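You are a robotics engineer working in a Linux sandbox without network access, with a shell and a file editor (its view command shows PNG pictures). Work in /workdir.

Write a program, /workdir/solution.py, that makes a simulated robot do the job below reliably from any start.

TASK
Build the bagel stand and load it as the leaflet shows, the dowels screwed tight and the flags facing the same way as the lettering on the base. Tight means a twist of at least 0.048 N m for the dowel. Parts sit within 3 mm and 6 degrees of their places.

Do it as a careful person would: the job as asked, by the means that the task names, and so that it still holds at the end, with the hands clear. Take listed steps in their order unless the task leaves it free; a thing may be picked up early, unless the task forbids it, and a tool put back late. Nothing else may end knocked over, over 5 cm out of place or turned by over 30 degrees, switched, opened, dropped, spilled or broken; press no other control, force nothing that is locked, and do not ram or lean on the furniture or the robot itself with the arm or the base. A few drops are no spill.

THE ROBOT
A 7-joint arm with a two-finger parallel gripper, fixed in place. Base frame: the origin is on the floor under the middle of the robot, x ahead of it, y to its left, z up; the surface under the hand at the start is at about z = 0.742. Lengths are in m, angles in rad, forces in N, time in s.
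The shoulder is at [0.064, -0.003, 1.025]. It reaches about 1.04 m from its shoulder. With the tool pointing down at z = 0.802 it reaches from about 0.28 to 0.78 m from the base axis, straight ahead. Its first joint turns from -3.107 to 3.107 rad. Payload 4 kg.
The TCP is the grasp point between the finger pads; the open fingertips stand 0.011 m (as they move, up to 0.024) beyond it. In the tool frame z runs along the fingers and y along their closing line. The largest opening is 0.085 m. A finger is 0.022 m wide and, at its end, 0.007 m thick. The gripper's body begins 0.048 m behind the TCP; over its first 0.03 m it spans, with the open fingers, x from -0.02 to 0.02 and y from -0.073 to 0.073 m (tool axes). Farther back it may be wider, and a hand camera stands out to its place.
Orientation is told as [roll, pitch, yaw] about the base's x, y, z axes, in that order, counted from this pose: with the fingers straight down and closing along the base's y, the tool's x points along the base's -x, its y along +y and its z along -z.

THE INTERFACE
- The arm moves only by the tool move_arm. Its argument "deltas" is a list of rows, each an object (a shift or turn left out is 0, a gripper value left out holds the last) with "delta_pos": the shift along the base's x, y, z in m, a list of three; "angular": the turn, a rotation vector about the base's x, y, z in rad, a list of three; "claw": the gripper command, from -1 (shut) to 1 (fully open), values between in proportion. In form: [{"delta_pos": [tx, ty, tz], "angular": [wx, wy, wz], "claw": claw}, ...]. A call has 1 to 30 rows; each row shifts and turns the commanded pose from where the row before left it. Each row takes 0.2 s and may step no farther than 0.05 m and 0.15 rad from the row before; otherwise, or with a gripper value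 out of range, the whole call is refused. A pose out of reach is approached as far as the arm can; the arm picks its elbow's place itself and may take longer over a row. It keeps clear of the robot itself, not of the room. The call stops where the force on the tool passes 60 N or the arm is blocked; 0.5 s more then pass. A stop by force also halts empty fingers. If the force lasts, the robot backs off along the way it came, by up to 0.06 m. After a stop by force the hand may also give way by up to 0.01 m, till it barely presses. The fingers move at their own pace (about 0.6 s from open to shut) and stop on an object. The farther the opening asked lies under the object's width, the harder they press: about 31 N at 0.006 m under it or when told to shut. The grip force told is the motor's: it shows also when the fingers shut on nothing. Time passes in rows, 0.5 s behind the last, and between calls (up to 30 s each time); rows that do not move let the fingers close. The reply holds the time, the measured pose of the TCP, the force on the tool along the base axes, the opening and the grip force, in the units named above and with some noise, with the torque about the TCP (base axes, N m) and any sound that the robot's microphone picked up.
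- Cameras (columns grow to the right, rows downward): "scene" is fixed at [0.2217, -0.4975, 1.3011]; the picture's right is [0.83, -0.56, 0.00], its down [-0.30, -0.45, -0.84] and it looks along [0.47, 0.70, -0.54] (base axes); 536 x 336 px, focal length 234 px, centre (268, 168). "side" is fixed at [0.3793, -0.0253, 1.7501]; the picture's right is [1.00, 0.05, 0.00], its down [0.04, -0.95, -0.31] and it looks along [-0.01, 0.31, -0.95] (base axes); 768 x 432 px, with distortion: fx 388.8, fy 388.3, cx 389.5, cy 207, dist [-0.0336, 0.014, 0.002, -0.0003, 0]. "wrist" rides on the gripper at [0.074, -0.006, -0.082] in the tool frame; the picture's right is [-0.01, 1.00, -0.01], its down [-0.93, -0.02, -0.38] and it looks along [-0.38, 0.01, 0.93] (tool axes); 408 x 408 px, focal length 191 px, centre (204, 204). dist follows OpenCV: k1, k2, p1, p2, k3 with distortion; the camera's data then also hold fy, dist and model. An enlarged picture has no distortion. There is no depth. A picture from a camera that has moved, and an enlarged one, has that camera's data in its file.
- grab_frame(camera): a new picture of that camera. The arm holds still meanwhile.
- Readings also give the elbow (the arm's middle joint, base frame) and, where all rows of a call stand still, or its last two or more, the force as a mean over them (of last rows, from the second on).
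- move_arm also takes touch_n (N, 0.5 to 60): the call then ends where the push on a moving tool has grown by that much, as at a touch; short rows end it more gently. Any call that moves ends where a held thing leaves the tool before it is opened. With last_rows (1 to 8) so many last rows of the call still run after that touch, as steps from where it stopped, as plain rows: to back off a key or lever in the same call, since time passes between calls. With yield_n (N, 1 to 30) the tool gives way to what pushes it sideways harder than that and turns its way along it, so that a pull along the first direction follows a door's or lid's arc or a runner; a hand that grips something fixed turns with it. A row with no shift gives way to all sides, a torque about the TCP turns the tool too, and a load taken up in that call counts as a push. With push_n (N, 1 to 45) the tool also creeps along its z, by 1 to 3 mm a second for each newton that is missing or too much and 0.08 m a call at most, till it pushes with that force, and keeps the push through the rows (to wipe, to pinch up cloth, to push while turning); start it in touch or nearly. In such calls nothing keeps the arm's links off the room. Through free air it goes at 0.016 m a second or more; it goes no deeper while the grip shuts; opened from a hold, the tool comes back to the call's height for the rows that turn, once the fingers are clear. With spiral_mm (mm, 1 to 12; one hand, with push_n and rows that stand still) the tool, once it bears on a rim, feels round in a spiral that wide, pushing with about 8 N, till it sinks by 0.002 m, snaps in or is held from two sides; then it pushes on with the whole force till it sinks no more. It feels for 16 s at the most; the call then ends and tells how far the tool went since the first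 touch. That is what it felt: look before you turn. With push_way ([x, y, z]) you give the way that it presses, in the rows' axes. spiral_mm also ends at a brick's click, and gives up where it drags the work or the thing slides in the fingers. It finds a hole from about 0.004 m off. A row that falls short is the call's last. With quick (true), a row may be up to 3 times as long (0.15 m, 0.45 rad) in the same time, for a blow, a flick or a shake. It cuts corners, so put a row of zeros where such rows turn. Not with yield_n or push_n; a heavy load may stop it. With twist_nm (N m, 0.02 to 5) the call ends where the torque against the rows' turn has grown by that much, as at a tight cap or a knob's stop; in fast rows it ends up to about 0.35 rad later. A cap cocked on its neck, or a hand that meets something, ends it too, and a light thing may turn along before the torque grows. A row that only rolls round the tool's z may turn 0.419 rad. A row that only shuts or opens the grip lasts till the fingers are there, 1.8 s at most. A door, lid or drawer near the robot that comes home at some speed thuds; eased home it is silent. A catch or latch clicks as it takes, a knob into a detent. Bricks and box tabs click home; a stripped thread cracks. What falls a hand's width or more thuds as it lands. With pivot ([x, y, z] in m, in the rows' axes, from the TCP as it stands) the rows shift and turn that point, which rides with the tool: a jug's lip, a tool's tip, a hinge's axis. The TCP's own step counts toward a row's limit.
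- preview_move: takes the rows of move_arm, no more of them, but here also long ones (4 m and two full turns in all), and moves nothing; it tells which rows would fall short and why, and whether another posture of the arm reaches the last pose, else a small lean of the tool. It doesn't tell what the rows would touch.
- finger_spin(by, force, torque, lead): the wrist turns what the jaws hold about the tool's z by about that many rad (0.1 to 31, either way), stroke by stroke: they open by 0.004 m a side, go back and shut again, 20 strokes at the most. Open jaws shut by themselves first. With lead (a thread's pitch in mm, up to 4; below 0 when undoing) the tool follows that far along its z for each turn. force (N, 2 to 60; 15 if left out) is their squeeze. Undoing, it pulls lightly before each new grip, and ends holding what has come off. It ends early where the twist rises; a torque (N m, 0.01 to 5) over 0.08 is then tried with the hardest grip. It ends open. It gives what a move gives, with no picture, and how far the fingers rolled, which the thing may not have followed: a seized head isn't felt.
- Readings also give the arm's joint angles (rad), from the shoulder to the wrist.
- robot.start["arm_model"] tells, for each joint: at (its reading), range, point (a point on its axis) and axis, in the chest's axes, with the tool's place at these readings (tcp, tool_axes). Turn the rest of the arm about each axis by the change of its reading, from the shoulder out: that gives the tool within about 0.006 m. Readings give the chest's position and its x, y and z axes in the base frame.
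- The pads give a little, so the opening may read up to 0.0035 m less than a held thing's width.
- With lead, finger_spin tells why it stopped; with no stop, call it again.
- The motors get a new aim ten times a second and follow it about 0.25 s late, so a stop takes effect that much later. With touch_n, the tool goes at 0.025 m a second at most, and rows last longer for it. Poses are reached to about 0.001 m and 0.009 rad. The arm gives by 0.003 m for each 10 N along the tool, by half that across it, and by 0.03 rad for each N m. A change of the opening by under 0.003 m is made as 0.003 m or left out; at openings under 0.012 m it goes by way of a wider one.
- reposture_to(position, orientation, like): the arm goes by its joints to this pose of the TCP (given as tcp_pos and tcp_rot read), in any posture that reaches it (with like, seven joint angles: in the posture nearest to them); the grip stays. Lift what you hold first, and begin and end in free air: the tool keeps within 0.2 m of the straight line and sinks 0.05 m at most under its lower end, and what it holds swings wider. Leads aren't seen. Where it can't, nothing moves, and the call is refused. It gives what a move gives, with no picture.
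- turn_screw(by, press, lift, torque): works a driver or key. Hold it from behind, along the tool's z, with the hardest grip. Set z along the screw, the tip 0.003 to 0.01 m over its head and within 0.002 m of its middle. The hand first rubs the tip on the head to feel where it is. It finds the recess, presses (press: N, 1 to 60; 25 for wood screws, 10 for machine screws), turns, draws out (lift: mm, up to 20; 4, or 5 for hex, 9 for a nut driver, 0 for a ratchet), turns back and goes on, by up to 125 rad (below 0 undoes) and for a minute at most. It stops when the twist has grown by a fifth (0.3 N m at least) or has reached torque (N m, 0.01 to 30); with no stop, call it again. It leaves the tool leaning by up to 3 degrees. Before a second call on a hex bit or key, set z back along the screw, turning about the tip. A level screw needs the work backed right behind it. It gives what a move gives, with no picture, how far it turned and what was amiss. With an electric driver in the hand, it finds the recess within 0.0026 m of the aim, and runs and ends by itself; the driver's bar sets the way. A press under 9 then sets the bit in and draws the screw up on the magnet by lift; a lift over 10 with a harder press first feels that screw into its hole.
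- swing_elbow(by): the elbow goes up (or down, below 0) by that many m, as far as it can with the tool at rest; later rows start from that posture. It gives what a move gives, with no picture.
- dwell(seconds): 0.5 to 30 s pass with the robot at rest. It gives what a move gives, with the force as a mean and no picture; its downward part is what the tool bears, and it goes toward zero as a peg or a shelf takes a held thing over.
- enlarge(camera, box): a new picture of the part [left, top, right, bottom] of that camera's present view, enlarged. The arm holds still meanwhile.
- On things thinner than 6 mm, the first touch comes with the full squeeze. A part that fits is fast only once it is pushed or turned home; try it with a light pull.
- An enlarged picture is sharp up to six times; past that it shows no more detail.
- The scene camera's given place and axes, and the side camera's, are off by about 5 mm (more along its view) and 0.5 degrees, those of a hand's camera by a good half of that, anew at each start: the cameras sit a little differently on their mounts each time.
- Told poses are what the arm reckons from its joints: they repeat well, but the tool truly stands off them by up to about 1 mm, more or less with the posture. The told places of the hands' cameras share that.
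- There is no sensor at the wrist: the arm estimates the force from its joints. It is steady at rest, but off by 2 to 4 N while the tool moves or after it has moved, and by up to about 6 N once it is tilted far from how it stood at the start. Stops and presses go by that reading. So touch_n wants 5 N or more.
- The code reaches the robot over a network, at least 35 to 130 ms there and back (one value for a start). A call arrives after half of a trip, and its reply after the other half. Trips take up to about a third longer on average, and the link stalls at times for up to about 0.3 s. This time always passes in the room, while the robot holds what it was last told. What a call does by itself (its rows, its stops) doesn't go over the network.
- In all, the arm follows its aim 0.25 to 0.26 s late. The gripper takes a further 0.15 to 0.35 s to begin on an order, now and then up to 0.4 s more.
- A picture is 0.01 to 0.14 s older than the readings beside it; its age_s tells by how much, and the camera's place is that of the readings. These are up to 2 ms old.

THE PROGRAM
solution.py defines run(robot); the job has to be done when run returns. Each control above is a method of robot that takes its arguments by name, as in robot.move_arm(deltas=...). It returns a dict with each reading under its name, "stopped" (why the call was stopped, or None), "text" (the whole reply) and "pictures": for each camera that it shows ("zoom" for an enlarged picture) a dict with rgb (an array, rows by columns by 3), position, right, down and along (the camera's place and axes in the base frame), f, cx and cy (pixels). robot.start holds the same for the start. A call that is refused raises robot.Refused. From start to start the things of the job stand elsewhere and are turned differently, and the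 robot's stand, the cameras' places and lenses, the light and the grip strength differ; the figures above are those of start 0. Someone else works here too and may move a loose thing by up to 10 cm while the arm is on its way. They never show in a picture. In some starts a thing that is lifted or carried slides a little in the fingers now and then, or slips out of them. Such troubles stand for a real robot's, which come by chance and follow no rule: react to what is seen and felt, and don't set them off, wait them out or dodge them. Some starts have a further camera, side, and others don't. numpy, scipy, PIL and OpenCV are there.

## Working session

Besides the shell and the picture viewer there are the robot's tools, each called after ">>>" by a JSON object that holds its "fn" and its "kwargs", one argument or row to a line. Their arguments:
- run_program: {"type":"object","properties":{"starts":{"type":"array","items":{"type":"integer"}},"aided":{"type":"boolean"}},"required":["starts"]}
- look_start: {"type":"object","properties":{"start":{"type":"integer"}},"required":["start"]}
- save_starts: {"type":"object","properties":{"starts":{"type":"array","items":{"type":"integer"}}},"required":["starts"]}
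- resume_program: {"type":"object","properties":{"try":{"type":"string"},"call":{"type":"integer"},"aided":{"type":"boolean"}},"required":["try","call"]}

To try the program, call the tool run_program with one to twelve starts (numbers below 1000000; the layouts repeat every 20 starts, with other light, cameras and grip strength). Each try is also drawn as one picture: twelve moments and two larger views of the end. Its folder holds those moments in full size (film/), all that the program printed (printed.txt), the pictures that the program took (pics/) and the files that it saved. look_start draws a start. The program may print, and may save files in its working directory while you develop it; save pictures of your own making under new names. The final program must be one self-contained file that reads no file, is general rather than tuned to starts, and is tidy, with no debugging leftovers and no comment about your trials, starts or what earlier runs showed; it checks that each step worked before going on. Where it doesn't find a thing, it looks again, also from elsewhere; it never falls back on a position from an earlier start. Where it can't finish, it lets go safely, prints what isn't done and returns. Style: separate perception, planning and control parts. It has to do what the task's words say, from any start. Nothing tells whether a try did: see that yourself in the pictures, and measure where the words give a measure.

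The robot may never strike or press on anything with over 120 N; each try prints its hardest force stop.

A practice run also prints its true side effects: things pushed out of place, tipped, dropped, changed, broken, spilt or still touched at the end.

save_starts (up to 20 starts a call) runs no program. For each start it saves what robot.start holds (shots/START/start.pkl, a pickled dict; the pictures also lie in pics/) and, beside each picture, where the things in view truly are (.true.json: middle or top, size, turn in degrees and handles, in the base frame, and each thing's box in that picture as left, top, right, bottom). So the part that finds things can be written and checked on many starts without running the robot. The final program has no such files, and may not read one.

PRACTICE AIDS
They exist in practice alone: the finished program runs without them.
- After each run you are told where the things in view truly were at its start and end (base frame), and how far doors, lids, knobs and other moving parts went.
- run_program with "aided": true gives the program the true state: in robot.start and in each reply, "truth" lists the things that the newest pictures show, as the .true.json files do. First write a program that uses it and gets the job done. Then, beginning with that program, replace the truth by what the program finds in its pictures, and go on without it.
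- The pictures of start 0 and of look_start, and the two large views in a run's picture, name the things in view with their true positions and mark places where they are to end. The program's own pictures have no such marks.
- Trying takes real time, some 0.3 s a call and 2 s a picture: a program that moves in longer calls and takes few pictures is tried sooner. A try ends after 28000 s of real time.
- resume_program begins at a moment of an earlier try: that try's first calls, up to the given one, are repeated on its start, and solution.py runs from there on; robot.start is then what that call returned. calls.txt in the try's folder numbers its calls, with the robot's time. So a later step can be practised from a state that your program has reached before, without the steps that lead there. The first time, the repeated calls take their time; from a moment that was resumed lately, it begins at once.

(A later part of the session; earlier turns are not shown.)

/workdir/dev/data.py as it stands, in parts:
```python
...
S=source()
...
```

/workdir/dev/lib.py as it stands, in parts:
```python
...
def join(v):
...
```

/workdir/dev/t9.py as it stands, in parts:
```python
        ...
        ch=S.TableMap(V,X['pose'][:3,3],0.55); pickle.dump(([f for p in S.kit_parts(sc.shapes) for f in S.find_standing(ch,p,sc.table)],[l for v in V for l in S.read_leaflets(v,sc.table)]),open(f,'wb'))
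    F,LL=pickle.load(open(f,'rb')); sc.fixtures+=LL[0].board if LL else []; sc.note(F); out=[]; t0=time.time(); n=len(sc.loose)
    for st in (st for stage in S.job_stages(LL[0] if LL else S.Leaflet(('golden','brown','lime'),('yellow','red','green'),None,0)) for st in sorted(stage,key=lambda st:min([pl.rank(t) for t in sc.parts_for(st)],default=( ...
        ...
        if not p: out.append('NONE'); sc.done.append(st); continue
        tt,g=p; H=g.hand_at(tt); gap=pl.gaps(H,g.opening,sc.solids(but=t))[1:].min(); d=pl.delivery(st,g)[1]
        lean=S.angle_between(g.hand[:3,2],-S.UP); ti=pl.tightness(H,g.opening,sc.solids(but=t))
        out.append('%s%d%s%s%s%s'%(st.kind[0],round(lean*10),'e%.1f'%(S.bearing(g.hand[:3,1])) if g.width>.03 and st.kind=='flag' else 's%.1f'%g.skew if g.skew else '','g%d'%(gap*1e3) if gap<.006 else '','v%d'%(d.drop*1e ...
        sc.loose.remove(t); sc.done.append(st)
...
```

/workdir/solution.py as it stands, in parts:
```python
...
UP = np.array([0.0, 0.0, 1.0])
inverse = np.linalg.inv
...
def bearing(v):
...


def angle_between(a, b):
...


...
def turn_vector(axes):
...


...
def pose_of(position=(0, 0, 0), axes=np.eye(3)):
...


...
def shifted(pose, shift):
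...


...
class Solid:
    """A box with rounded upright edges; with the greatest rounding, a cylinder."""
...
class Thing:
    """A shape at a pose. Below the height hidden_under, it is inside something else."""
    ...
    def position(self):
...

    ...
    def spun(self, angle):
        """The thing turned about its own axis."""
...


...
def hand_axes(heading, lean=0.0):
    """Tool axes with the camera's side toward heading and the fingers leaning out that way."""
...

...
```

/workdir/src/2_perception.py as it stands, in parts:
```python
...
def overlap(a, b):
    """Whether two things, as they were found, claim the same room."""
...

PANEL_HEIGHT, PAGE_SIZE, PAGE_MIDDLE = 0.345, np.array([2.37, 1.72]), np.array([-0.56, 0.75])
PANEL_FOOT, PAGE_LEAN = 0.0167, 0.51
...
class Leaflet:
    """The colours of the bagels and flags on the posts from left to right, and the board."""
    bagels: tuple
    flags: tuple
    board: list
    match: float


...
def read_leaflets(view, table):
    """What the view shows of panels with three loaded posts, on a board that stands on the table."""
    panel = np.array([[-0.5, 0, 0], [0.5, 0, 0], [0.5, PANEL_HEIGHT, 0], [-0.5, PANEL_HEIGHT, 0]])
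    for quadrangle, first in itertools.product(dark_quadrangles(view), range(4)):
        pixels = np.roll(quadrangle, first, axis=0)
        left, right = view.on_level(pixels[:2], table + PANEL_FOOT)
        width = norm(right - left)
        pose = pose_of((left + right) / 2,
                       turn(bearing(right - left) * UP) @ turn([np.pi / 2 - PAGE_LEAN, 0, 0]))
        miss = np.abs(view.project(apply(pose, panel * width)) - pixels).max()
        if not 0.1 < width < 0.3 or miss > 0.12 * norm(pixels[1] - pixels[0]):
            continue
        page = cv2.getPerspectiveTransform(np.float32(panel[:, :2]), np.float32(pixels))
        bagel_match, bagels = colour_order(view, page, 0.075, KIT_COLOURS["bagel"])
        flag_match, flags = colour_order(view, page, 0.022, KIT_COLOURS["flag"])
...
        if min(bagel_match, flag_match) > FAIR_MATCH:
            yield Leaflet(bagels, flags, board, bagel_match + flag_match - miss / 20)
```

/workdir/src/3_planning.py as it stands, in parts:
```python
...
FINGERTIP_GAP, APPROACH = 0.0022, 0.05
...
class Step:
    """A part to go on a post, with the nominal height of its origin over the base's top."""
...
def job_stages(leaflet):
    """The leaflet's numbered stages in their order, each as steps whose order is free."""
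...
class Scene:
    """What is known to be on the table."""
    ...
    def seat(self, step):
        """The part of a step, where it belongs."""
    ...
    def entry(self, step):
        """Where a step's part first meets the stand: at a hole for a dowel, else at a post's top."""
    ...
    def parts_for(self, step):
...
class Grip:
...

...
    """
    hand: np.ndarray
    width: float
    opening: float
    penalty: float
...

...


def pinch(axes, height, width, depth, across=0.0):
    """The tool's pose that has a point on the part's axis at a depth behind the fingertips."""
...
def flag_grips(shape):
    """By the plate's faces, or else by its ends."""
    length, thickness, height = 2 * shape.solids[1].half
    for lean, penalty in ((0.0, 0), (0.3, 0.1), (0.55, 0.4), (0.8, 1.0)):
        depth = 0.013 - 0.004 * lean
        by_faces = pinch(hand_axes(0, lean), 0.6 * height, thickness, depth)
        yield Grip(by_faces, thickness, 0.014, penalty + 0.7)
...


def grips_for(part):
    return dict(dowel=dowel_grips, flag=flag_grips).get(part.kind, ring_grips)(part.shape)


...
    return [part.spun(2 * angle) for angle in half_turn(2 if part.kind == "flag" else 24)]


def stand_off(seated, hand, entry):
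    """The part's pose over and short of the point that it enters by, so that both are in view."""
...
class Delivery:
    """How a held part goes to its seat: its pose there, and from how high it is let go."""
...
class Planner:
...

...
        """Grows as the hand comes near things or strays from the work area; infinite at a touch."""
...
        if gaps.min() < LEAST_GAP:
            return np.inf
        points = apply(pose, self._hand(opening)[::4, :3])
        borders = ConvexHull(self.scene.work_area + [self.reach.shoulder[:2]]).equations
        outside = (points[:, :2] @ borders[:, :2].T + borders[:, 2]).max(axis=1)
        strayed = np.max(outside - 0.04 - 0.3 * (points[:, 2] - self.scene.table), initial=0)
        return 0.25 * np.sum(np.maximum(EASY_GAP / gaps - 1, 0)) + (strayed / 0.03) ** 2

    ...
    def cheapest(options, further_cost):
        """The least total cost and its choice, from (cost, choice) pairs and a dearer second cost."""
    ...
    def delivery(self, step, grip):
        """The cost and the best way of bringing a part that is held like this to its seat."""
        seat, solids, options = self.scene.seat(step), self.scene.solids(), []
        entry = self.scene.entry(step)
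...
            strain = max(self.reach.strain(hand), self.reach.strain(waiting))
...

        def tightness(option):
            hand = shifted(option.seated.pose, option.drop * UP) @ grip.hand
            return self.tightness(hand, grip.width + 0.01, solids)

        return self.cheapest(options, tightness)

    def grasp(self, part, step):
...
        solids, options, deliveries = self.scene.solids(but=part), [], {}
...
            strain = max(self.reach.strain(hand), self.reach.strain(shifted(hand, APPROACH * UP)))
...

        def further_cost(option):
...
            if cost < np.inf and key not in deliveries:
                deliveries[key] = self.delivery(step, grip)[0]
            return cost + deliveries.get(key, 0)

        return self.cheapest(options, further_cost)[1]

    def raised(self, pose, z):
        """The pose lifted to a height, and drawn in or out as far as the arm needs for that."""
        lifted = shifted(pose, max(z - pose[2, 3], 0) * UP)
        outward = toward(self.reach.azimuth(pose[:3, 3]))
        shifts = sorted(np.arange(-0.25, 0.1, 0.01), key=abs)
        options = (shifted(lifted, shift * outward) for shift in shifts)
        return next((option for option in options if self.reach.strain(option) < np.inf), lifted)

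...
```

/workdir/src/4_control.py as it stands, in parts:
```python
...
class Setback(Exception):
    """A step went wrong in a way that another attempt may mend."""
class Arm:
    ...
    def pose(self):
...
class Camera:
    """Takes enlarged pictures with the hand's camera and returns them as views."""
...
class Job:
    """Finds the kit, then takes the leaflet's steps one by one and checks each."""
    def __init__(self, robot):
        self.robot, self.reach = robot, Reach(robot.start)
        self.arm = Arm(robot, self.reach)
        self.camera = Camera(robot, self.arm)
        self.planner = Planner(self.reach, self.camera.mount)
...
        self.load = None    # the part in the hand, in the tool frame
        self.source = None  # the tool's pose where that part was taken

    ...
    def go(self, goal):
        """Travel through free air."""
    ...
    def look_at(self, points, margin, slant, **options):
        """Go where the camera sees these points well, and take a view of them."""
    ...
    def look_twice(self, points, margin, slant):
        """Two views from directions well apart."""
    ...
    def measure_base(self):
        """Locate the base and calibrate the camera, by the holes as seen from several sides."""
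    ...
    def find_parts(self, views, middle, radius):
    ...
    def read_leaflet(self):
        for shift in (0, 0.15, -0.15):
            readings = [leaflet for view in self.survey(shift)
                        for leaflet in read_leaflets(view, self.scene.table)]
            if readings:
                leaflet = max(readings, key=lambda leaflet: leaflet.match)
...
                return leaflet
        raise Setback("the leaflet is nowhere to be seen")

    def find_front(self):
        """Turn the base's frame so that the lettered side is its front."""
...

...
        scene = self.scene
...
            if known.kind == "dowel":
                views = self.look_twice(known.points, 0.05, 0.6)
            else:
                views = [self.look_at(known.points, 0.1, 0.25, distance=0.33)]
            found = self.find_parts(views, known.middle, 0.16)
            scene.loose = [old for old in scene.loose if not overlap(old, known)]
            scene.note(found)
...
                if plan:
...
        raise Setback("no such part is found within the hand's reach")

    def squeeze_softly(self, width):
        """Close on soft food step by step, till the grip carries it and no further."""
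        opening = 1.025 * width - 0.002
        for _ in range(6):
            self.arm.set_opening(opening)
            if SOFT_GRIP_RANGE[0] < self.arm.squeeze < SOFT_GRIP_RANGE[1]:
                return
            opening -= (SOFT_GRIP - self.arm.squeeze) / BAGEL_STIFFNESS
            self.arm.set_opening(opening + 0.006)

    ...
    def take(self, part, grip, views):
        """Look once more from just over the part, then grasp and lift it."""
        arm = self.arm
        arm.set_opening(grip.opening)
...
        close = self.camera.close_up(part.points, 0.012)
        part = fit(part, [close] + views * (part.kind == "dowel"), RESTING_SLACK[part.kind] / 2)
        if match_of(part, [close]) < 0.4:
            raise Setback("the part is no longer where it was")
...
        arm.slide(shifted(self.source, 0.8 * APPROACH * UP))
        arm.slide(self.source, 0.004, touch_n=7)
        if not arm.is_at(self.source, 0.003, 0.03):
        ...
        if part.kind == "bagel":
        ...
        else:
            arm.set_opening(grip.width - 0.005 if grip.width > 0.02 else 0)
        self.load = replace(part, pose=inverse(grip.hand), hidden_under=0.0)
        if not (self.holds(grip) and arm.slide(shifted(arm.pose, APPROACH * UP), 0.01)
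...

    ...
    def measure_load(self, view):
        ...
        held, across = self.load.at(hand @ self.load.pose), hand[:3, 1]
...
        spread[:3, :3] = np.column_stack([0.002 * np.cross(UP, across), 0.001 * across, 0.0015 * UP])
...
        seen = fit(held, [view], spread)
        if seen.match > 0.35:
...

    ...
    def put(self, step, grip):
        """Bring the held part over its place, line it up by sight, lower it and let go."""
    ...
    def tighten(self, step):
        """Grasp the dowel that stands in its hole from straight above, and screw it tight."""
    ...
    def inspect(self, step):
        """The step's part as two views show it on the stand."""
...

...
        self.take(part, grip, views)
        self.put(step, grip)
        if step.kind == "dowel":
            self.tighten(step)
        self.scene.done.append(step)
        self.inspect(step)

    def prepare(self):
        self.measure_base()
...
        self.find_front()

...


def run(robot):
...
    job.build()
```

```bash
cd /workdir && python3 - <<'EOF'
p='src/2_perception.py'; s=open(p).read()
s=s.replace("np.array([2.4, 1.72])","np.array([2.37, 1.72])")
s=s.replace("    board: Solid\n","    board: list\n")
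s=s.replace('''        board = Solid(pose @ pose_of([*PAGE_MIDDLE * width, -0.02]),
                      np.append(PAGE_SIZE * width / 2, 0.024))
''','''        middle, half = PAGE_MIDDLE * width, PAGE_SIZE * width / 2
        board = [Solid(pose @ pose_of([*middle, -0.002]), np.append(half, 0.006)),
                 Solid(pose @ pose_of([*middle, -0.04]), np.append(half - 0.03, 0.03))]
''')
open(p,'w').write(s)
p='src/3_planning.py'; s=open(p).read()
s=s.replace('''    """The tool's pose in a part's frame, the part's width there, and the opening to come with."""
    hand: np.ndarray
    width: float
    opening: float
    penalty: float
''','''    """The tool's pose in a held part's frame, the part's width there, the opening to come with.

    The hand may come askew, where the closing fingers turn the part into line.
    """
    hand: np.ndarray
    width: float
    opening: float
    penalty: float
    skew: float = 0.0

    def hand_at(self, part):
        return part.spun(self.skew).pose @ self.hand
''')
a=s.index("        by_ends = pinch"); b=s.index("def grips_for")
s=s[:a]+'''        yield Grip(by_faces, thickness, 0.014, penalty + 0.7)
        for skew in (0, -0.3, 0.3, -0.6, 0.6):
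            yield Grip(by_faces, thickness, 0.03, penalty + 2.5 * abs(skew), skew)
        for slant in (0, -0.25, 0.25):
            by_ends = pinch(hand_axes(np.pi / 2 + slant, lean), 0.45 * height, length, depth)
            yield Grip(by_ends, length, length + 0.018, penalty + 1.2 + 10 * abs(slant))
            yield Grip(by_ends, length, length + 0.008, penalty + 1.9 + 10 * abs(slant))


'''+s[b:]
s=s.replace('''def equal_poses(part):
    """The poses that a part's symmetry doesn't tell apart."""
    return [part.spun(2 * angle).pose for''','''def look_alikes(part):
    """The part in the poses that its symmetry doesn't tell apart."""
    return [part.spun(2 * angle) for''')
s=s.replace('''    def tightness(self, pose, opening, solids):
        """Grows as the hand comes near things or strays from the work area; infinite at a touch."""
        gaps = self.gaps(pose, opening, solids)
''','''    def tightness(self, pose, opening, solids, rises=(0,)):
        """Grows as the hand comes near things or strays from the work area; infinite at a touch."""
        gaps = np.min([self.gaps(shifted(pose, rise * UP), opening, solids) for rise in rises], axis=0)
''')
a=s.index("        for pose in equal_poses(seat):"); b=s.index("        def tightness(option)")
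s=s[:a]+'''        for seated in look_alikes(seat):
            hand = seated.pose @ grip.hand
            waiting = stand_off(seated, hand, entry) @ grip.hand
            strain = max(self.reach.strain(hand), self.reach.strain(waiting))
            options += [(strain + drop / 0.02, Delivery(seated, drop))
                        for drop in (np.arange(0, 0.1, 0.006) if seat.shape.bore else [0])]

'''+s[b:]
a=s.index("    def grasp("); b=s.index("    def raised(")
s=s[:a]+'''    def grasp(self, part, step):
        """The best grip for a step's part, with the part turned to suit it; None if there is none."""
        solids, options, deliveries = self.scene.solids(but=part), [], {}
        for turned, grip in itertools.product(look_alikes(part), grips_for(part)):
            hand = grip.hand_at(turned)
            strain = max(self.reach.strain(hand), self.reach.strain(shifted(hand, APPROACH * UP)))
            options.append((grip.penalty + strain, (turned, grip)))

        def further_cost(option):
            turned, grip = option
            rises, key = np.linspace(0, APPROACH, 3), grip.hand.tobytes()
            cost = self.tightness(grip.hand_at(turned), grip.opening, solids, rises)
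            if cost < np.inf and key not in deliveries:
                deliveries[key] = self.delivery(step, grip)[0]
            return cost + deliveries.get(key, 0)

        return self.cheapest(options, further_cost)[1]

'''+s[b:]
open(p,'w').write(s)

p='src/4_control.py'; s=open(p).read()
s=s.replace("self.scene.fixtures.append(leaflet.board)","self.scene.fixtures += leaflet.board")
a=s.index("    def choose(self"); b=s.index("    def squeeze_softly")
s=s[:a]+'''    def choose(self, steps):
        """One of these steps, a part for it that was freshly looked at, its grip, and the views."""
        scene = self.scene
        needed = {part: step for step in reversed(steps) for part in scene.parts_for(step)}
        for known in sorted(needed, key=self.planner.rank):
            if known.kind == "dowel":
                views = self.look_twice(known.points, 0.05, 0.6)
            else:
                views = [self.look_at(known.points, 0.1, 0.25, distance=0.33)]
            found = self.find_parts(views, known.middle, 0.16)
            scene.loose = [old for old in scene.loose if not overlap(old, known)]
            scene.note(found)
            step = needed[known]
            for part in [part for part in scene.parts_for(step) if overlap(part, known)]:
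                scene.work_area.append(part.position[:2])
                plan = self.planner.grasp(part, step)
                if plan:
                    return step, *plan, views
        raise Setback("no such part is found within the hand's reach")

'''+s[b:]
s=s.replace('''        self.scene.loose.append(part)
        self.go(shifted(part.pose @ grip.hand, APPROACH * UP))
        self.scene.loose.remove(part)
''','''        self.go(shifted(grip.hand_at(part), APPROACH * UP))
        self.scene.loose = [other for other in self.scene.loose if not overlap(other, part)]
''')
s=s.replace("self.source = part.pose @ grip.hand","self.source = grip.hand_at(part)")
s=s.replace("pose=inverse(arm.pose) @ part.pose, hidden_under=0.0)","pose=inverse(grip.hand), hidden_under=0.0)")
s=s.replace('''        spread = np.zeros((6, 4))
''','''        spread = np.zeros((6, 5))
''').replace('''        spread[3:, 3] = 0.015 * across
''','''        spread[3:, 3:] = np.column_stack([0.015 * across, 0.03 * (held.kind == "flag") * UP])
''')
a=s.index("    def do(self, step):")
s=s[:a]+'''    def do(self, steps):
        step, part, grip, views = self.choose(steps)
        self.take(part, grip, views)
        self.put(step, grip)
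        if step.kind == "dowel":
            self.tighten(step)
        self.scene.done.append(step)
        self.inspect(step)

    def prepare(self):
        self.measure_base()
        self.stages = job_stages(self.read_leaflet())
        self.find_front()

    def build(self):
        for stage in self.stages:
            while steps := [step for step in stage if step not in self.scene.done]:
                self.do(steps)


def run(robot):
    job = Job(robot)
    job.prepare()
    job.build()
'''
s=s.replace("self.scene, self.steps = None, []","self.scene, self.stages = None, []")
open(p,'w').write(s)
p='dev/t9.py'; s=open(p).read()
s=s.replace("sc.fixtures+=[l.board for l in LL[:1]]","sc.fixtures+=LL[0].board if LL else []").replace("g,pose=p; H=pose@g.hand;","tt,g=p; H=g.hand_at(tt);").replace("'e' if g.width>.03 and st.kind=='flag' else ''","'e%.1f'%(S.bearing(g.hand[:3,1])) if g.width>.03 and st.kind=='flag' else 's%.1f'%g.skew if g.skew else ''")
open(p,'w').write(s)
EOF
cat > dev/harness.py <<'EOF'


# ---- dev harness
import pickle, time, inspect, sys, traceback, zlib, base64
LOG=[]; EXTRA={}; FITS=[]; NOTES=[]; CALLS=[0]; JOB=[]; OUT=open('log.txt','w'); STATES={}
np.set_printoptions(precision=4,suppress=True,linewidth=200)
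def log(*a): print('[%d]'%CALLS[0],*a,file=OUT,flush=True)
def note(*a): log('NOTE',*a); NOTES.append('[%d] '%CALLS[0]+' '.join(map(str,a)))
def where(n=3):
    f=sys._getframe(2); o=[]
    while f:
        nm=f.f_code.co_name
        if nm in Job.__dict__ and nm not in('look_at','look_twice','do','build','prepare','go'): o.append(nm)
        f=f.f_back
    return '<'.join(o[:n])
class Spy:
    def __init__(s,r): s.r=r; s.start=r.start; s.Refused=r.Refused; s.truth=r.start.get('truth')
    def __getattr__(s,n):
        def call(**k):
            CALLS[0]+=1; o=getattr(s.r,n)(**k); s.truth=o.get('truth')
            if 'tcp_pos' in o:
                short=[x for x in o if 'reach' in x]; snd=[(x,o[x]) for x in o if 'sound' in x or 'heard' in x]
                log(n,where(1),len(k.get('deltas',[])),{a:b for a,b in k.items() if a!='deltas'} or '','t%.0f'%o['clock'],np.array(o['tcp_pos']),'F',np.round(o['force'],1),'op %.4f %.1fN'%(o['opening'],o['finger_force']),'q',np.round(o['joint angles'],1),o['stopped'] or '',short or '',snd or '',o.get('fingers rolled',''))
                if short or snd or (o['stopped'] and n!='finger_spin' and where(1)!='thread_on'): note(where(1),(o['stopped'] or '')[:40],short and 'SHORT' or '',snd or '')
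            return o
        return call
_enl=Camera._enlarge
def _enlarge(self,*a):
    v=_enl(self,*a); v.index=len(LOG)
    LOG.append(dict(v.picture,tag=where(1),H=self.arm.pose,opening=self.arm.opening,me=self.mount_error,cast=v.cast,truth=self.robot.truth,call=CALLS[0]))
    log('pic',v.index,where(1)); return v
Camera._enlarge=_enlarge
_fit=fit
def fit(g,views,spread):
    t=_fit(g,views,spread); w=where(1)
    if w!='find_parts':
        FITS.append(dict(tag=w,kind=g.kind,colour=g.colour,guess=g.pose,pose=t.pose,match=t.match,hid=g.hidden_under,views=[v.index for v in views],spread=spread,call=CALLS[0]))
        log('fit',w,g.kind,g.colour,'m %.2f'%t.match,'d',((t.position-g.position)*1e3).round(1),'rot',np.degrees(turn_vector(t.pose[:3,:3]@g.pose[:3,:3].T)).round(1),t.position)
    return t
def traced(name):
    f=getattr(Job,name)
    def g(self,*a,**k):
        try: r=f(self,*a,**k)
        except Setback as e:
            if not hasattr(e,'seen'): e.seen=1; note('SETBACK',name,e)
            raise
        if name=='choose': log('CHOSE',r[0],r[1].position,'m %.2f'%r[1].match,'lean %.2f w %.3f op %.3f skew %.1f'%(angle_between(r[2].hand[:3,2],-UP),r[2].width,r[2].opening,r[2].skew))
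        if name=='survey': log('LOOSE',[(t.colour,round(t.match,2)) for t in self.scene.loose])
        if name=='sight_entry': log('entry',None if r is None else ((r-self.scene.entry(a[0]))*1e3).round(1))
        if name in('prepare','do'):
            sc=self.scene; STATES[CALLS[0]]=dict(pose=sc.base.pose,scale=sc.scale,me=self.camera.mount_error,cast=self.camera.cast,stages=[[tuple(vars(s).values()) for s in st] for st in self.stages],done=[tuple(vars(s).values()) for s in sc.done],
                loose=[(t.kind,t.colour,t.pose,t.match,t.hidden_under) for t in sc.loose],fix=[tuple(vars(s).values()) for s in sc.fixtures],cups=[tuple(vars(s).values()) for s in sc.cups],area=list(sc.work_area)); log('STATE saved',len(sc.done))
        return r
    setattr(Job,name,g)
for _n in [n for n,f in Job.__dict__.items() if inspect.isfunction(f) and n[0]!='_']: traced(_n)
_init=Job.__init__
def __init(self,r): _init(self,r); JOB.append(self)
Job.__init__=__init
def restore(j,blob):
    d=pickle.loads(zlib.decompress(base64.b64decode(blob))); sc=j.scene=j.planner.scene=Scene(d['pose'],d['scale']); j.camera.mount_error=d['me']; j.camera.cast=d['cast']
    j.stages=[[Step(*s) for s in st] for st in d['stages']]; sc.done=[Step(*s) for s in d['done']]; sc.loose=[Thing(k,c,sc.shapes[k],p,m,h) for k,c,p,m,h in d['loose']]
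    sc.fixtures=[Solid(*s) for s in d['fix']]; sc.cups=[Solid(*s) for s in d['cups']]; sc.work_area=d['area']
run2=run
def run(robot):
    t0=time.process_time()
    try: run2(Spy(robot))
    except Exception: note('CRASH',traceback.format_exc()[-500:])
    finally:
        j=JOB[-1]
        if j.scene: EXTRA.update(pose=j.scene.base.pose,scale=j.scene.scale,table=j.scene.table,seats=[(str(s),s.kind,s.colour,j.scene.seat(s).pose) for st in j.stages for s in st])
        EXTRA.update(me=j.camera.mount_error,mount=j.camera.mount,start={k:v for k,v in robot.start.items() if k!='pictures'},fits=FITS,states=STATES,notes=NOTES)
        pickle.dump(LOG,open('d.pkl','wb')); pickle.dump(EXTRA,open('x.pkl','wb'))
        print('done',len(j.scene.done) if j.scene else None,'cpu %.0f'%(time.process_time()-t0),'; '.join(NOTES)[-900:])
EOF
cat > dev/mk.sh <<'EOF'
#!/bin/sh
cd /workdir; cat src/[1-4]_*.py dev/harness.py "$@" > solution.py; python3 -c "import ast;ast.parse(open('solution.py').read())"
EOF
chmod +x dev/mk.sh; dev/mk.sh; rm /tmp/sv*.pkl; export OMP_NUM_THREADS=1; (python3 dev/t9.py 0 & python3 dev/t9.py 1; wait) | sed 's/ [bc]6\(v[0-9]*\)\?//g; s/ d2//g'
```

```text
1 17 10s b0v36 f0 f0 f3
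20 17 11s f0 f3e0.0g3 f6e0.0g5
3 17 9s f0 f3 f6e0.0
22 17 11s f0 f3 f3
5 17 11s b0v12 b3v12 f3 f3 f6
24 17 12s b0v36 b3v12 f0 f6 f6e0.0T8
7 16 10s c0v72g4 f0 f0 NONE
26 18 13s b0v42 b3v18 f0 f0 f0
9 17 10s f0 f3 f6e0.0
28 17 11s f0 f0 f3
11 19 13s f0 f8e0.0 f6
30 17 12s f0 f3 f6
13 18 12s b3v6 b3v6 f0 f3 f3e0.0
32 18 13s b3v12 f0 f3 f3e0.0
15 17 12sg5v6 b3v12 f0 f0 f6
34 17 11s d4 d4g4 d4g5v6 b3v30 f0g5 f0 f0
17 19 12s f0 f6 f6e0.2
36 17 10s d4 d4 b3v12 f3 f3 f3e0.0
19 18 13s b0v18 f0 f0 f3
38 17 12s b3v12 f0 f0 f3
```

>>> {"fn": "run_program", "kwargs": {
  "starts": [19],
  "aided": true
}}

```text
start 19: the program ran to its end; ended at 844 s after 305 calls; force stops 0; side effects: the hand isn't clear of bs bagel21; picture: runs/020_start19/film.png
truly, at the start (base frame, m): collar middle [0.274, 0.373, 0.74], turned 70.0 degrees; plain mini bagel middle [0.494, 0.033, 0.743], turned -2.0 degrees; plain mini bagel middle [0.197, 0.545, 0.743], turned -143.0 degrees; plain mini bagel middle [0.452, 0.147, 0.743], turned -59.0 degrees; plain flag middle [0.583, 0.415, 0.758], turned 58.0 degrees; collar middle [0.098, 0.459, 0.74], turned 88.0 degrees; cocoa mini bagel middle [0.336, 0.209, 0.743], turned -51.0 degrees; cocoa mini bagel middle [0.195, 0.448, 0.743], turned -6.0 degrees; green tea flag middle [0.575, 0.307, 0.758], turned -147.0 degrees; collar middle [0.553, 0.133, 0.74], turned 1.0 degrees; green tea mini bagel middle [0.521, 0.446, 0.743], turned -155.0 degrees; green tea mini bagel middle [0.547, 0.25, 0.743], turned -111.0 degrees; green tea mini bagel middle [0.117, 0.639, 0.743], turned 53.0 degrees; cocoa flag middle [0.658, 0.267, 0.758], turned -37.0 degrees; dowel middle [0.228, 0.678, 0.81], turned -117.0 degrees;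 dowel middle [0.271, 0.656, 0.81], turned -117.0 degrees
truly, at the end (base frame, m): collar middle [0.368, 0.522, 0.769], turned 1.0 degrees; plain mini bagel middle [0.494, 0.033, 0.743], turned -2.0 degrees; plain mini bagel middle [0.197, 0.545, 0.743], turned -143.0 degrees; plain mini bagel middle [0.367, 0.523, 0.788], turned -99.0 degrees; plain flag middle [0.583, 0.415, 0.758], turned 58.0 degrees; collar middle [0.4, 0.44, 0.769], turned 82.0 degrees; cocoa mini bagel middle [0.399, 0.441, 0.788], turned -119.0 degrees; cocoa mini bagel middle [0.195, 0.448, 0.743], turned -6.0 degrees; green tea flag middle [0.575, 0.307, 0.758], turned -147.0 degrees; collar middle [0.433, 0.359, 0.769], turned 66.0 degrees; green tea mini bagel middle [0.521, 0.446, 0.743], turned -155.0 degrees; green tea mini bagel middle [0.547, 0.25, 0.743], turned -109.0 degrees; green tea mini bagel middle [0.117, 0.639, 0.743], turned 53.0 degrees; cocoa flag middle [0.658, 0.267, 0.758], turned -37.0 degrees; dowel middle [0.433, 0.358, 0.822], turned 51.0 degrees; dowel middle [0.4, 0.44, 0.822], turned 39.0 degrees
done 8 cpu 30 [305] SETBACK take the part isn't in the hand; [305] CRASH  File "solution.py", line 1636, in build
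    self.do(steps)
    ~~~~~~~^^^^^^^
  File "solution.py", line 1685, in g
    try: r=f(self,*a,**k)
           ~^^^^^^^^^^^^^
  File "solution.py", line 1621, in do
    self.take(part, grip, views)
    ~~~~~~~~~^^^^^^^^^^^^^^^^^^^
  File "solution.py", line 1685, in g
    try: r=f(self,*a,**k)
           ~^^^^^^^^^^^^^
  File "solution.py", line 1518, in take
    raise Setback("the part isn't in the hand")
<run_path>.Setback: the part isn't in the hand
```

```bash
cd /workdir; wc -l src/*; cat > dev/lg.sh <<'EOF'
#!/bin/sh
# compact log: run pattern
grep -E "$2" /workdir/runs/$1/log.txt | sed -E 's/ q \[[^]]*\]//; s/move_arm //; s/\[ +/[/g; s/ +\]/]/g; s/  +/ /g; s/\{.by.: 28[^}]*\}//; s/the twist at the wrist rose to the/TW/' | cut -c1-${3:-150}
EOF
chmod +x dev/lg.sh; dev/lg.sh 020_start19 'fit|entry|CHOSE|finger_spin|squeeze_s|thread_on.*touch' | sed -E 's/\[0\.[0-9]+ 0\.[0-9]+ (0\.[0-9]+)\]/z\1/'; tail -4 runs/020_start19/log.txt | head -0; dev/lg.sh 020_start19 '^\[30[0-5]\] move'
```

```text
  293 src/1_geometry.py
  524 src/2_perception.py
  392 src/3_planning.py
  433 src/4_control.py
 1642 total
[43] CHOSE beech dowel on the left z0.8813 m 1.00 lean 0.25 w 0.012 op 0.032 skew 0.0
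[47] fit take dowel beech m 1.00 d [0.1 -0.1 0.1] rot [0.1 0. 0.] z0.8815
[54] fit measure_load dowel beech m 0.72 d [0.1 -0.8 -0.6] rot [-0.1 0.1 0.] z0.9196
[54] entry [0.1 0. 0.]
[58] thread_on 11 {'touch_n': 6} t86 z0.8882 F [-1.4 -2.8 -0.7] op 0.0116 86.5N stopped in row 11: the force on the tool changed by as 
[69] finger_spin tighten 0  t161 z0.885 F [-2.7 -1.7 2.1] op 0.0167 0.1N 15.708
[70] finger_spin tighten 0  t200 z0.8839 F [-2.4 -1. -0.1] op 0.0180 0.0N TW torque asked for 5.62
[71] finger_spin tighten 0  t211 z0.884 F [-1.9 -0.8 -0.2] op 0.0177 0.0N TW torque asked for 0.035
[77] fit inspect dowel beech m 1.00 d [-0.4 0.3 0.5] rot [0. -0. -0.] z0.8938
[81] CHOSE beech dowel on the middle z0.8815 m 1.00 lean 0.25 w 0.012 op 0.032 skew 0.0
[86] fit take dowel beech m 1.00 d [0.2 -0.1 0.2] rot [0.1 0.1 -0.] z0.8818
[93] fit measure_load dowel beech m 0.74 d [0.2 -0.6 -0.] rot [0. -0. -0.] z0.9194
[93] entry [-0.2 0.1 0.]
[97] thread_on 11 {'touch_n': 6} t253 z0.8882 F [-1.6 -1.5 1.6] op 0.0116 86.4N stopped in row 11: the force on the tool changed by as 
[106] finger_spin tighten 0  t325 z0.8848 F [-2.4 0. 1.2] op 0.0167 0.1N 15.882
[107] finger_spin tighten 0  t363 z0.8839 F [-2. -2.4 1.2] op 0.0177 0.0N TW torque asked for 5.62
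[108] finger_spin tighten 0  t375 z0.884 F [-1.5 0.3 0.8] op 0.0167 0.1N TW torque asked for 0.052
[114] fit inspect dowel beech m 1.00 d [-0.3 -0.1 0.5] rot [0. -0. -0.] z0.8938
[118] CHOSE beech dowel on the right z0.8814 m 1.00 lean 0.25 w 0.012 op 0.032 skew 0.0
[123] fit take dowel beech m 1.00 d [0.1 -0.1 0.2] rot [0.1 0. 0.] z0.8816
[130] fit measure_load dowel beech m 0.77 d [0.7 -0.2 -0.] rot [-0.1 0.1 0.] z0.9192
[130] entry [-0.5 -0.3 0.]
[134] thread_on 12 {'touch_n': 6} t419 z0.8898 F [-0.9 -1.7 -0.2] op 0.0116 86.6N stopped in row 10: the force on the tool changed by a
[142] finger_spin tighten 0  t491 z0.8829 F [-2.8 -0.4 1.9] op 0.0167 0.1N 16.057
[143] finger_spin tighten 0  t530 z0.882 F [-3.2 -1. 1.1] op 0.0177 0.2N TW torque asked for 5.62
[144] finger_spin tighten 0  t541 z0.8821 F [-1.8 -1.5 0.5] op 0.0167 0.2N TW torque asked for 0.035
[150] fit inspect dowel beech m 1.00 d [-1.2 -0.5 0.7] rot [0.1 -0.1 -0.] z0.894
[152] CHOSE white collar on the left z0.7402 m 0.95 lean 0.65 w 0.053 op 0.067 skew 0.0
[156] fit take collar white m 0.92 d [-0.2 0.1 0.1] rot [0. 0. 0.] z0.7404
[163] fit measure_load collar white m 1.00 d [0.8 0.2 -1.] rot [0.1 -0.2 -0.] z0.9156
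[163] fit sight_entry dowel beech m 1.00 d [0.1 0.2 0.] rot [0. 0. 0.] z0.8933
[163] entry [0.1 0.2 0.]
[165] thread_on 17 {'touch_n': 6} t584 z0.9009 F [-2.3 -1.5 1.8] op 0.0524 48.1N 
[174] fit inspect collar white m 1.00 d [0.1 -0.2 0.6] rot [-0.1 -0.4 0.] z0.7698
[176] CHOSE white collar on the middle z0.7402 m 0.94 lean 0.65 w 0.053 op 0.067 skew 0.0
[181] fit take collar white m 1.00 d [-0.2 0.1 0.1] rot [0. 0. 0.] z0.7403
[189] fit measure_load collar white m 1.00 d [-0.3 -0. 0.6] rot [0.1 -0.1 -0.] z0.9169
[189] fit sight_entry dowel beech m 1.00 d [-0.2 0.3 0.] rot [0. 0. 0.] z0.8933
[189] entry [-0.2 0.3 0.]
[193] thread_on 18 {'touch_n': 6} t637 z0.8999 F [-1.9 -2.3 1.3] op 0.0513 32.4N 
[201] fit inspect collar white m 1.00 d [-0.7 -0.6 0.1] rot [0.2 0.5 0.] z0.7692
[203] CHOSE white collar on the right z0.7402 m 0.96 lean 0.65 w 0.053 op 0.067 skew 0.0
[208] fit take collar white m 1.00 d [0.1 -0.1 0.2] rot [0. 0. 0.] z0.7404
[215] fit measure_load collar white m 1.00 d [0.3 -0.1 -0.2] rot [0.1 -0.1 0.] z0.9151
[215] fit sight_entry dowel beech m 1.00 d [-0.7 0.4 0.] rot [0. 0. 0.] z0.8933
[215] entry [-0.7 0.4 0.]
[217] thread_on 17 {'touch_n': 6} t683 z0.8999 F [-2.1 -2.2 -0.1] op 0.0513 31.2N 
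[224] fit inspect collar white m 0.99 d [-1.2 -0.4 0.5] rot [-0.3 0.5 -0.] z0.7696
[226] CHOSE brown bagel on the middle z0.7435 m 1.00 lean 0.65 w 0.057 op 0.071 skew 0.0
[230] fit take bagel brown m 0.96 d z0.1 rot [0. 0. 0.] [0.3358 0.2083 0.7436]
[233] squeeze_softly 1 t712 z0.7567 F [-3.3 -0.3 1.] op 0.0564 1.9N 
[234] squeeze_softly 1 t713 z0.7567 F [-3.2 -0.5 0.9] op 0.0612 0.2N 
[235] squeeze_softly 1 t714 z0.7569 F [-3.3 -0.2 1.5] op 0.0561 2.4N 
[236] squeeze_softly 2 t715 z0.7569 F [-3.2 -0.4 1.7] op 0.0561 2.9N 
[237] squeeze_softly 1 t716 z0.7569 F [-3.2 -0.3 0.9] op 0.0605 0.1N 
[238] squeeze_softly 1 t718 z0.7572 F [-3.1 -0.1 1.7] op 0.0551 3.5N 
[239] squeeze_softly 2 t718 z0.7572 F [-3.2 0. 1.8] op 0.0551 3.4N 
[242] fit measure_load bagel brown m 1.00 d [1.3 0.3 0.8] rot [-0.2 0.3 0.] z0.9216
[242] fit sight_entry dowel beech m 1.00 d [-0.1 0.2 0.] rot [0. 0. 0.] z0.8933
[242] entry [-0.1 0.2 0.]
[246] thread_on 17 {'touch_n': 6} t732 z0.8986 F [-2.4 -1.6 1.1] op 0.0551 3.9N 
[253] fit inspect bagel brown m 0.91 d [-2.5 0.4 1.] rot [2.2 -5.7 0.] z0.7893
[255] CHOSE golden bagel on the left z0.7434 m 0.93 lean 0.80 w 0.057 op 0.071 skew 0.0
[259] fit take bagel golden m 0.82 d [-0.8 -1.2 0.1] rot [0. 0. 0.] z0.7434
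[262] squeeze_softly 1 t768 z0.7565 F [-2. -2.3 1.] op 0.0564 0.4N 
[263] squeeze_softly 1 t769 z0.7565 F [-1.8 -2.2 0.8] op 0.0612 0.0N 
[264] squeeze_softly 2 t770 z0.7565 F [-2. -2.3 0.8] op 0.0612 0.5N 
[265] squeeze_softly 1 t772 z0.7568 F [-2. -2.5 1.9] op 0.0544 5.5N 
[269] fit measure_load bagel golden m 1.00 d z0.3 rot [0.2 -0.3 0.] [0.3324 0.4944 0.9195]
[269] fit sight_entry dowel beech m 1.00 d [-0.1 0.3 0.] rot [0. 0. 0.] z0.8933
[269] entry [-0.1 0.3 0.]
[271] thread_on 17 {'touch_n': 6} t792 z0.8987 F [-3.1 -2.5 0.4] op 0.0544 5.5N 
[278] fit inspect bagel golden m 0.88 d [-0.8 0.1 2.5] rot [-0.3 0.6 -0.] z0.7907
[280] CHOSE lime bagel on the right z0.7434 m 1.00 lean 0.65 w 0.057 op 0.071 skew 0.0
[284] fit take bagel lime m 1.00 d [-0.2 0.4 0.1] rot [0. 0. 0.] z0.7435
[287] squeeze_softly 1 t825 z0.7561 F [-0.5 -2.1 0.9] op 0.0561 0.4N 
[288] squeeze_softly 1 t826 z0.756 F [-0.8 -2.3 0.7] op 0.0612 0.2N 
[289] squeeze_softly 2 t827 z0.7561 F [-0.8 -2.3 0.8] op 0.0612 0.0N 
[290] squeeze_softly 1 t828 z0.7563 F [-0.5 -2.4 1.3] op 0.0537 5.2N 
[291] squeeze_softly 2 t829 z0.7563 F [-0.6 -2.3 1.7] op 0.0537 6.0N 
[292] squeeze_softly 1 t830 z0.7562 F [-0.7 -2.5 0.8] op 0.0615 0.1N 
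[293] squeeze_softly 1 t831 z0.7563 F [-0.6 -2.3 0.8] op 0.0558 1.1N 
[294] squeeze_softly 2 t832 z0.7563 F [-0.5 -2.4 0.9] op 0.0558 0.9N 
[295] squeeze_softly 1 t833 z0.7563 F [-0.6 -2.4 0.8] op 0.0605 0.0N 
[296] squeeze_softly 2 t834 z0.7563 F [-0.6 -2.3 0.7] op 0.0605 0.0N 
[297] squeeze_softly 1 t835 z0.7566 F [-0.3 -2.4 1.5] op 0.0530 7.6N 
[298] squeeze_softly 2 t836 z0.7566 F [-0.5 -2.5 1.5] op 0.0530 8.2N 
[299] squeeze_softly 1 t838 z0.7565 F [-0.7 -2.6 0.6] op 0.0619 0.0N 
[300] squeeze_softly 1 t839 z0.7566 F [-0.6 -2.2 1.] op 0.0561 0.2N 
[301] squeeze_softly 2 t840 z0.7566 F [-0.5 -2.1 0.8] op 0.0561 0.1N 
[302] squeeze_softly 1 t840 z0.7565 F [-0.6 -2.3 0.6] op 0.0598 0.2N 
[303] squeeze_softly 1 t842 z0.7567 F [-0.4 -2.2 1.1] op 0.0544 3.0N 
[304] squeeze_softly 2 t843 z0.7567 F [-0.3 -2.1 1.2] op 0.0544 3.1N 
[305] squeeze_softly 1 t844 z0.7561 F [-0.5 -3.1 0.7] op 0.0592 0.1N 
[300] squeeze_softly 1 t839 [0.5459 0.2454 0.7566] F [-0.6 -2.2 1.] op 0.0561 0.2N 
[301] squeeze_softly 2 t840 [0.5459 0.2453 0.7566] F [-0.5 -2.1 0.8] op 0.0561 0.1N 
[302] squeeze_softly 1 t840 [0.5459 0.2453 0.7565] F [-0.6 -2.3 0.6] op 0.0598 0.2N 
[303] squeeze_softly 1 t842 [0.5459 0.2453 0.7567] F [-0.4 -2.2 1.1] op 0.0544 3.0N 
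[304] squeeze_softly 2 t843 [0.5459 0.2453 0.7567] F [-0.3 -2.1 1.2] op 0.0544 3.1N 
[305] squeeze_softly 1 t844 [0.5456 0.2451 0.7561] F [-0.5 -3.1 0.7] op 0.0592 0.1N 
```

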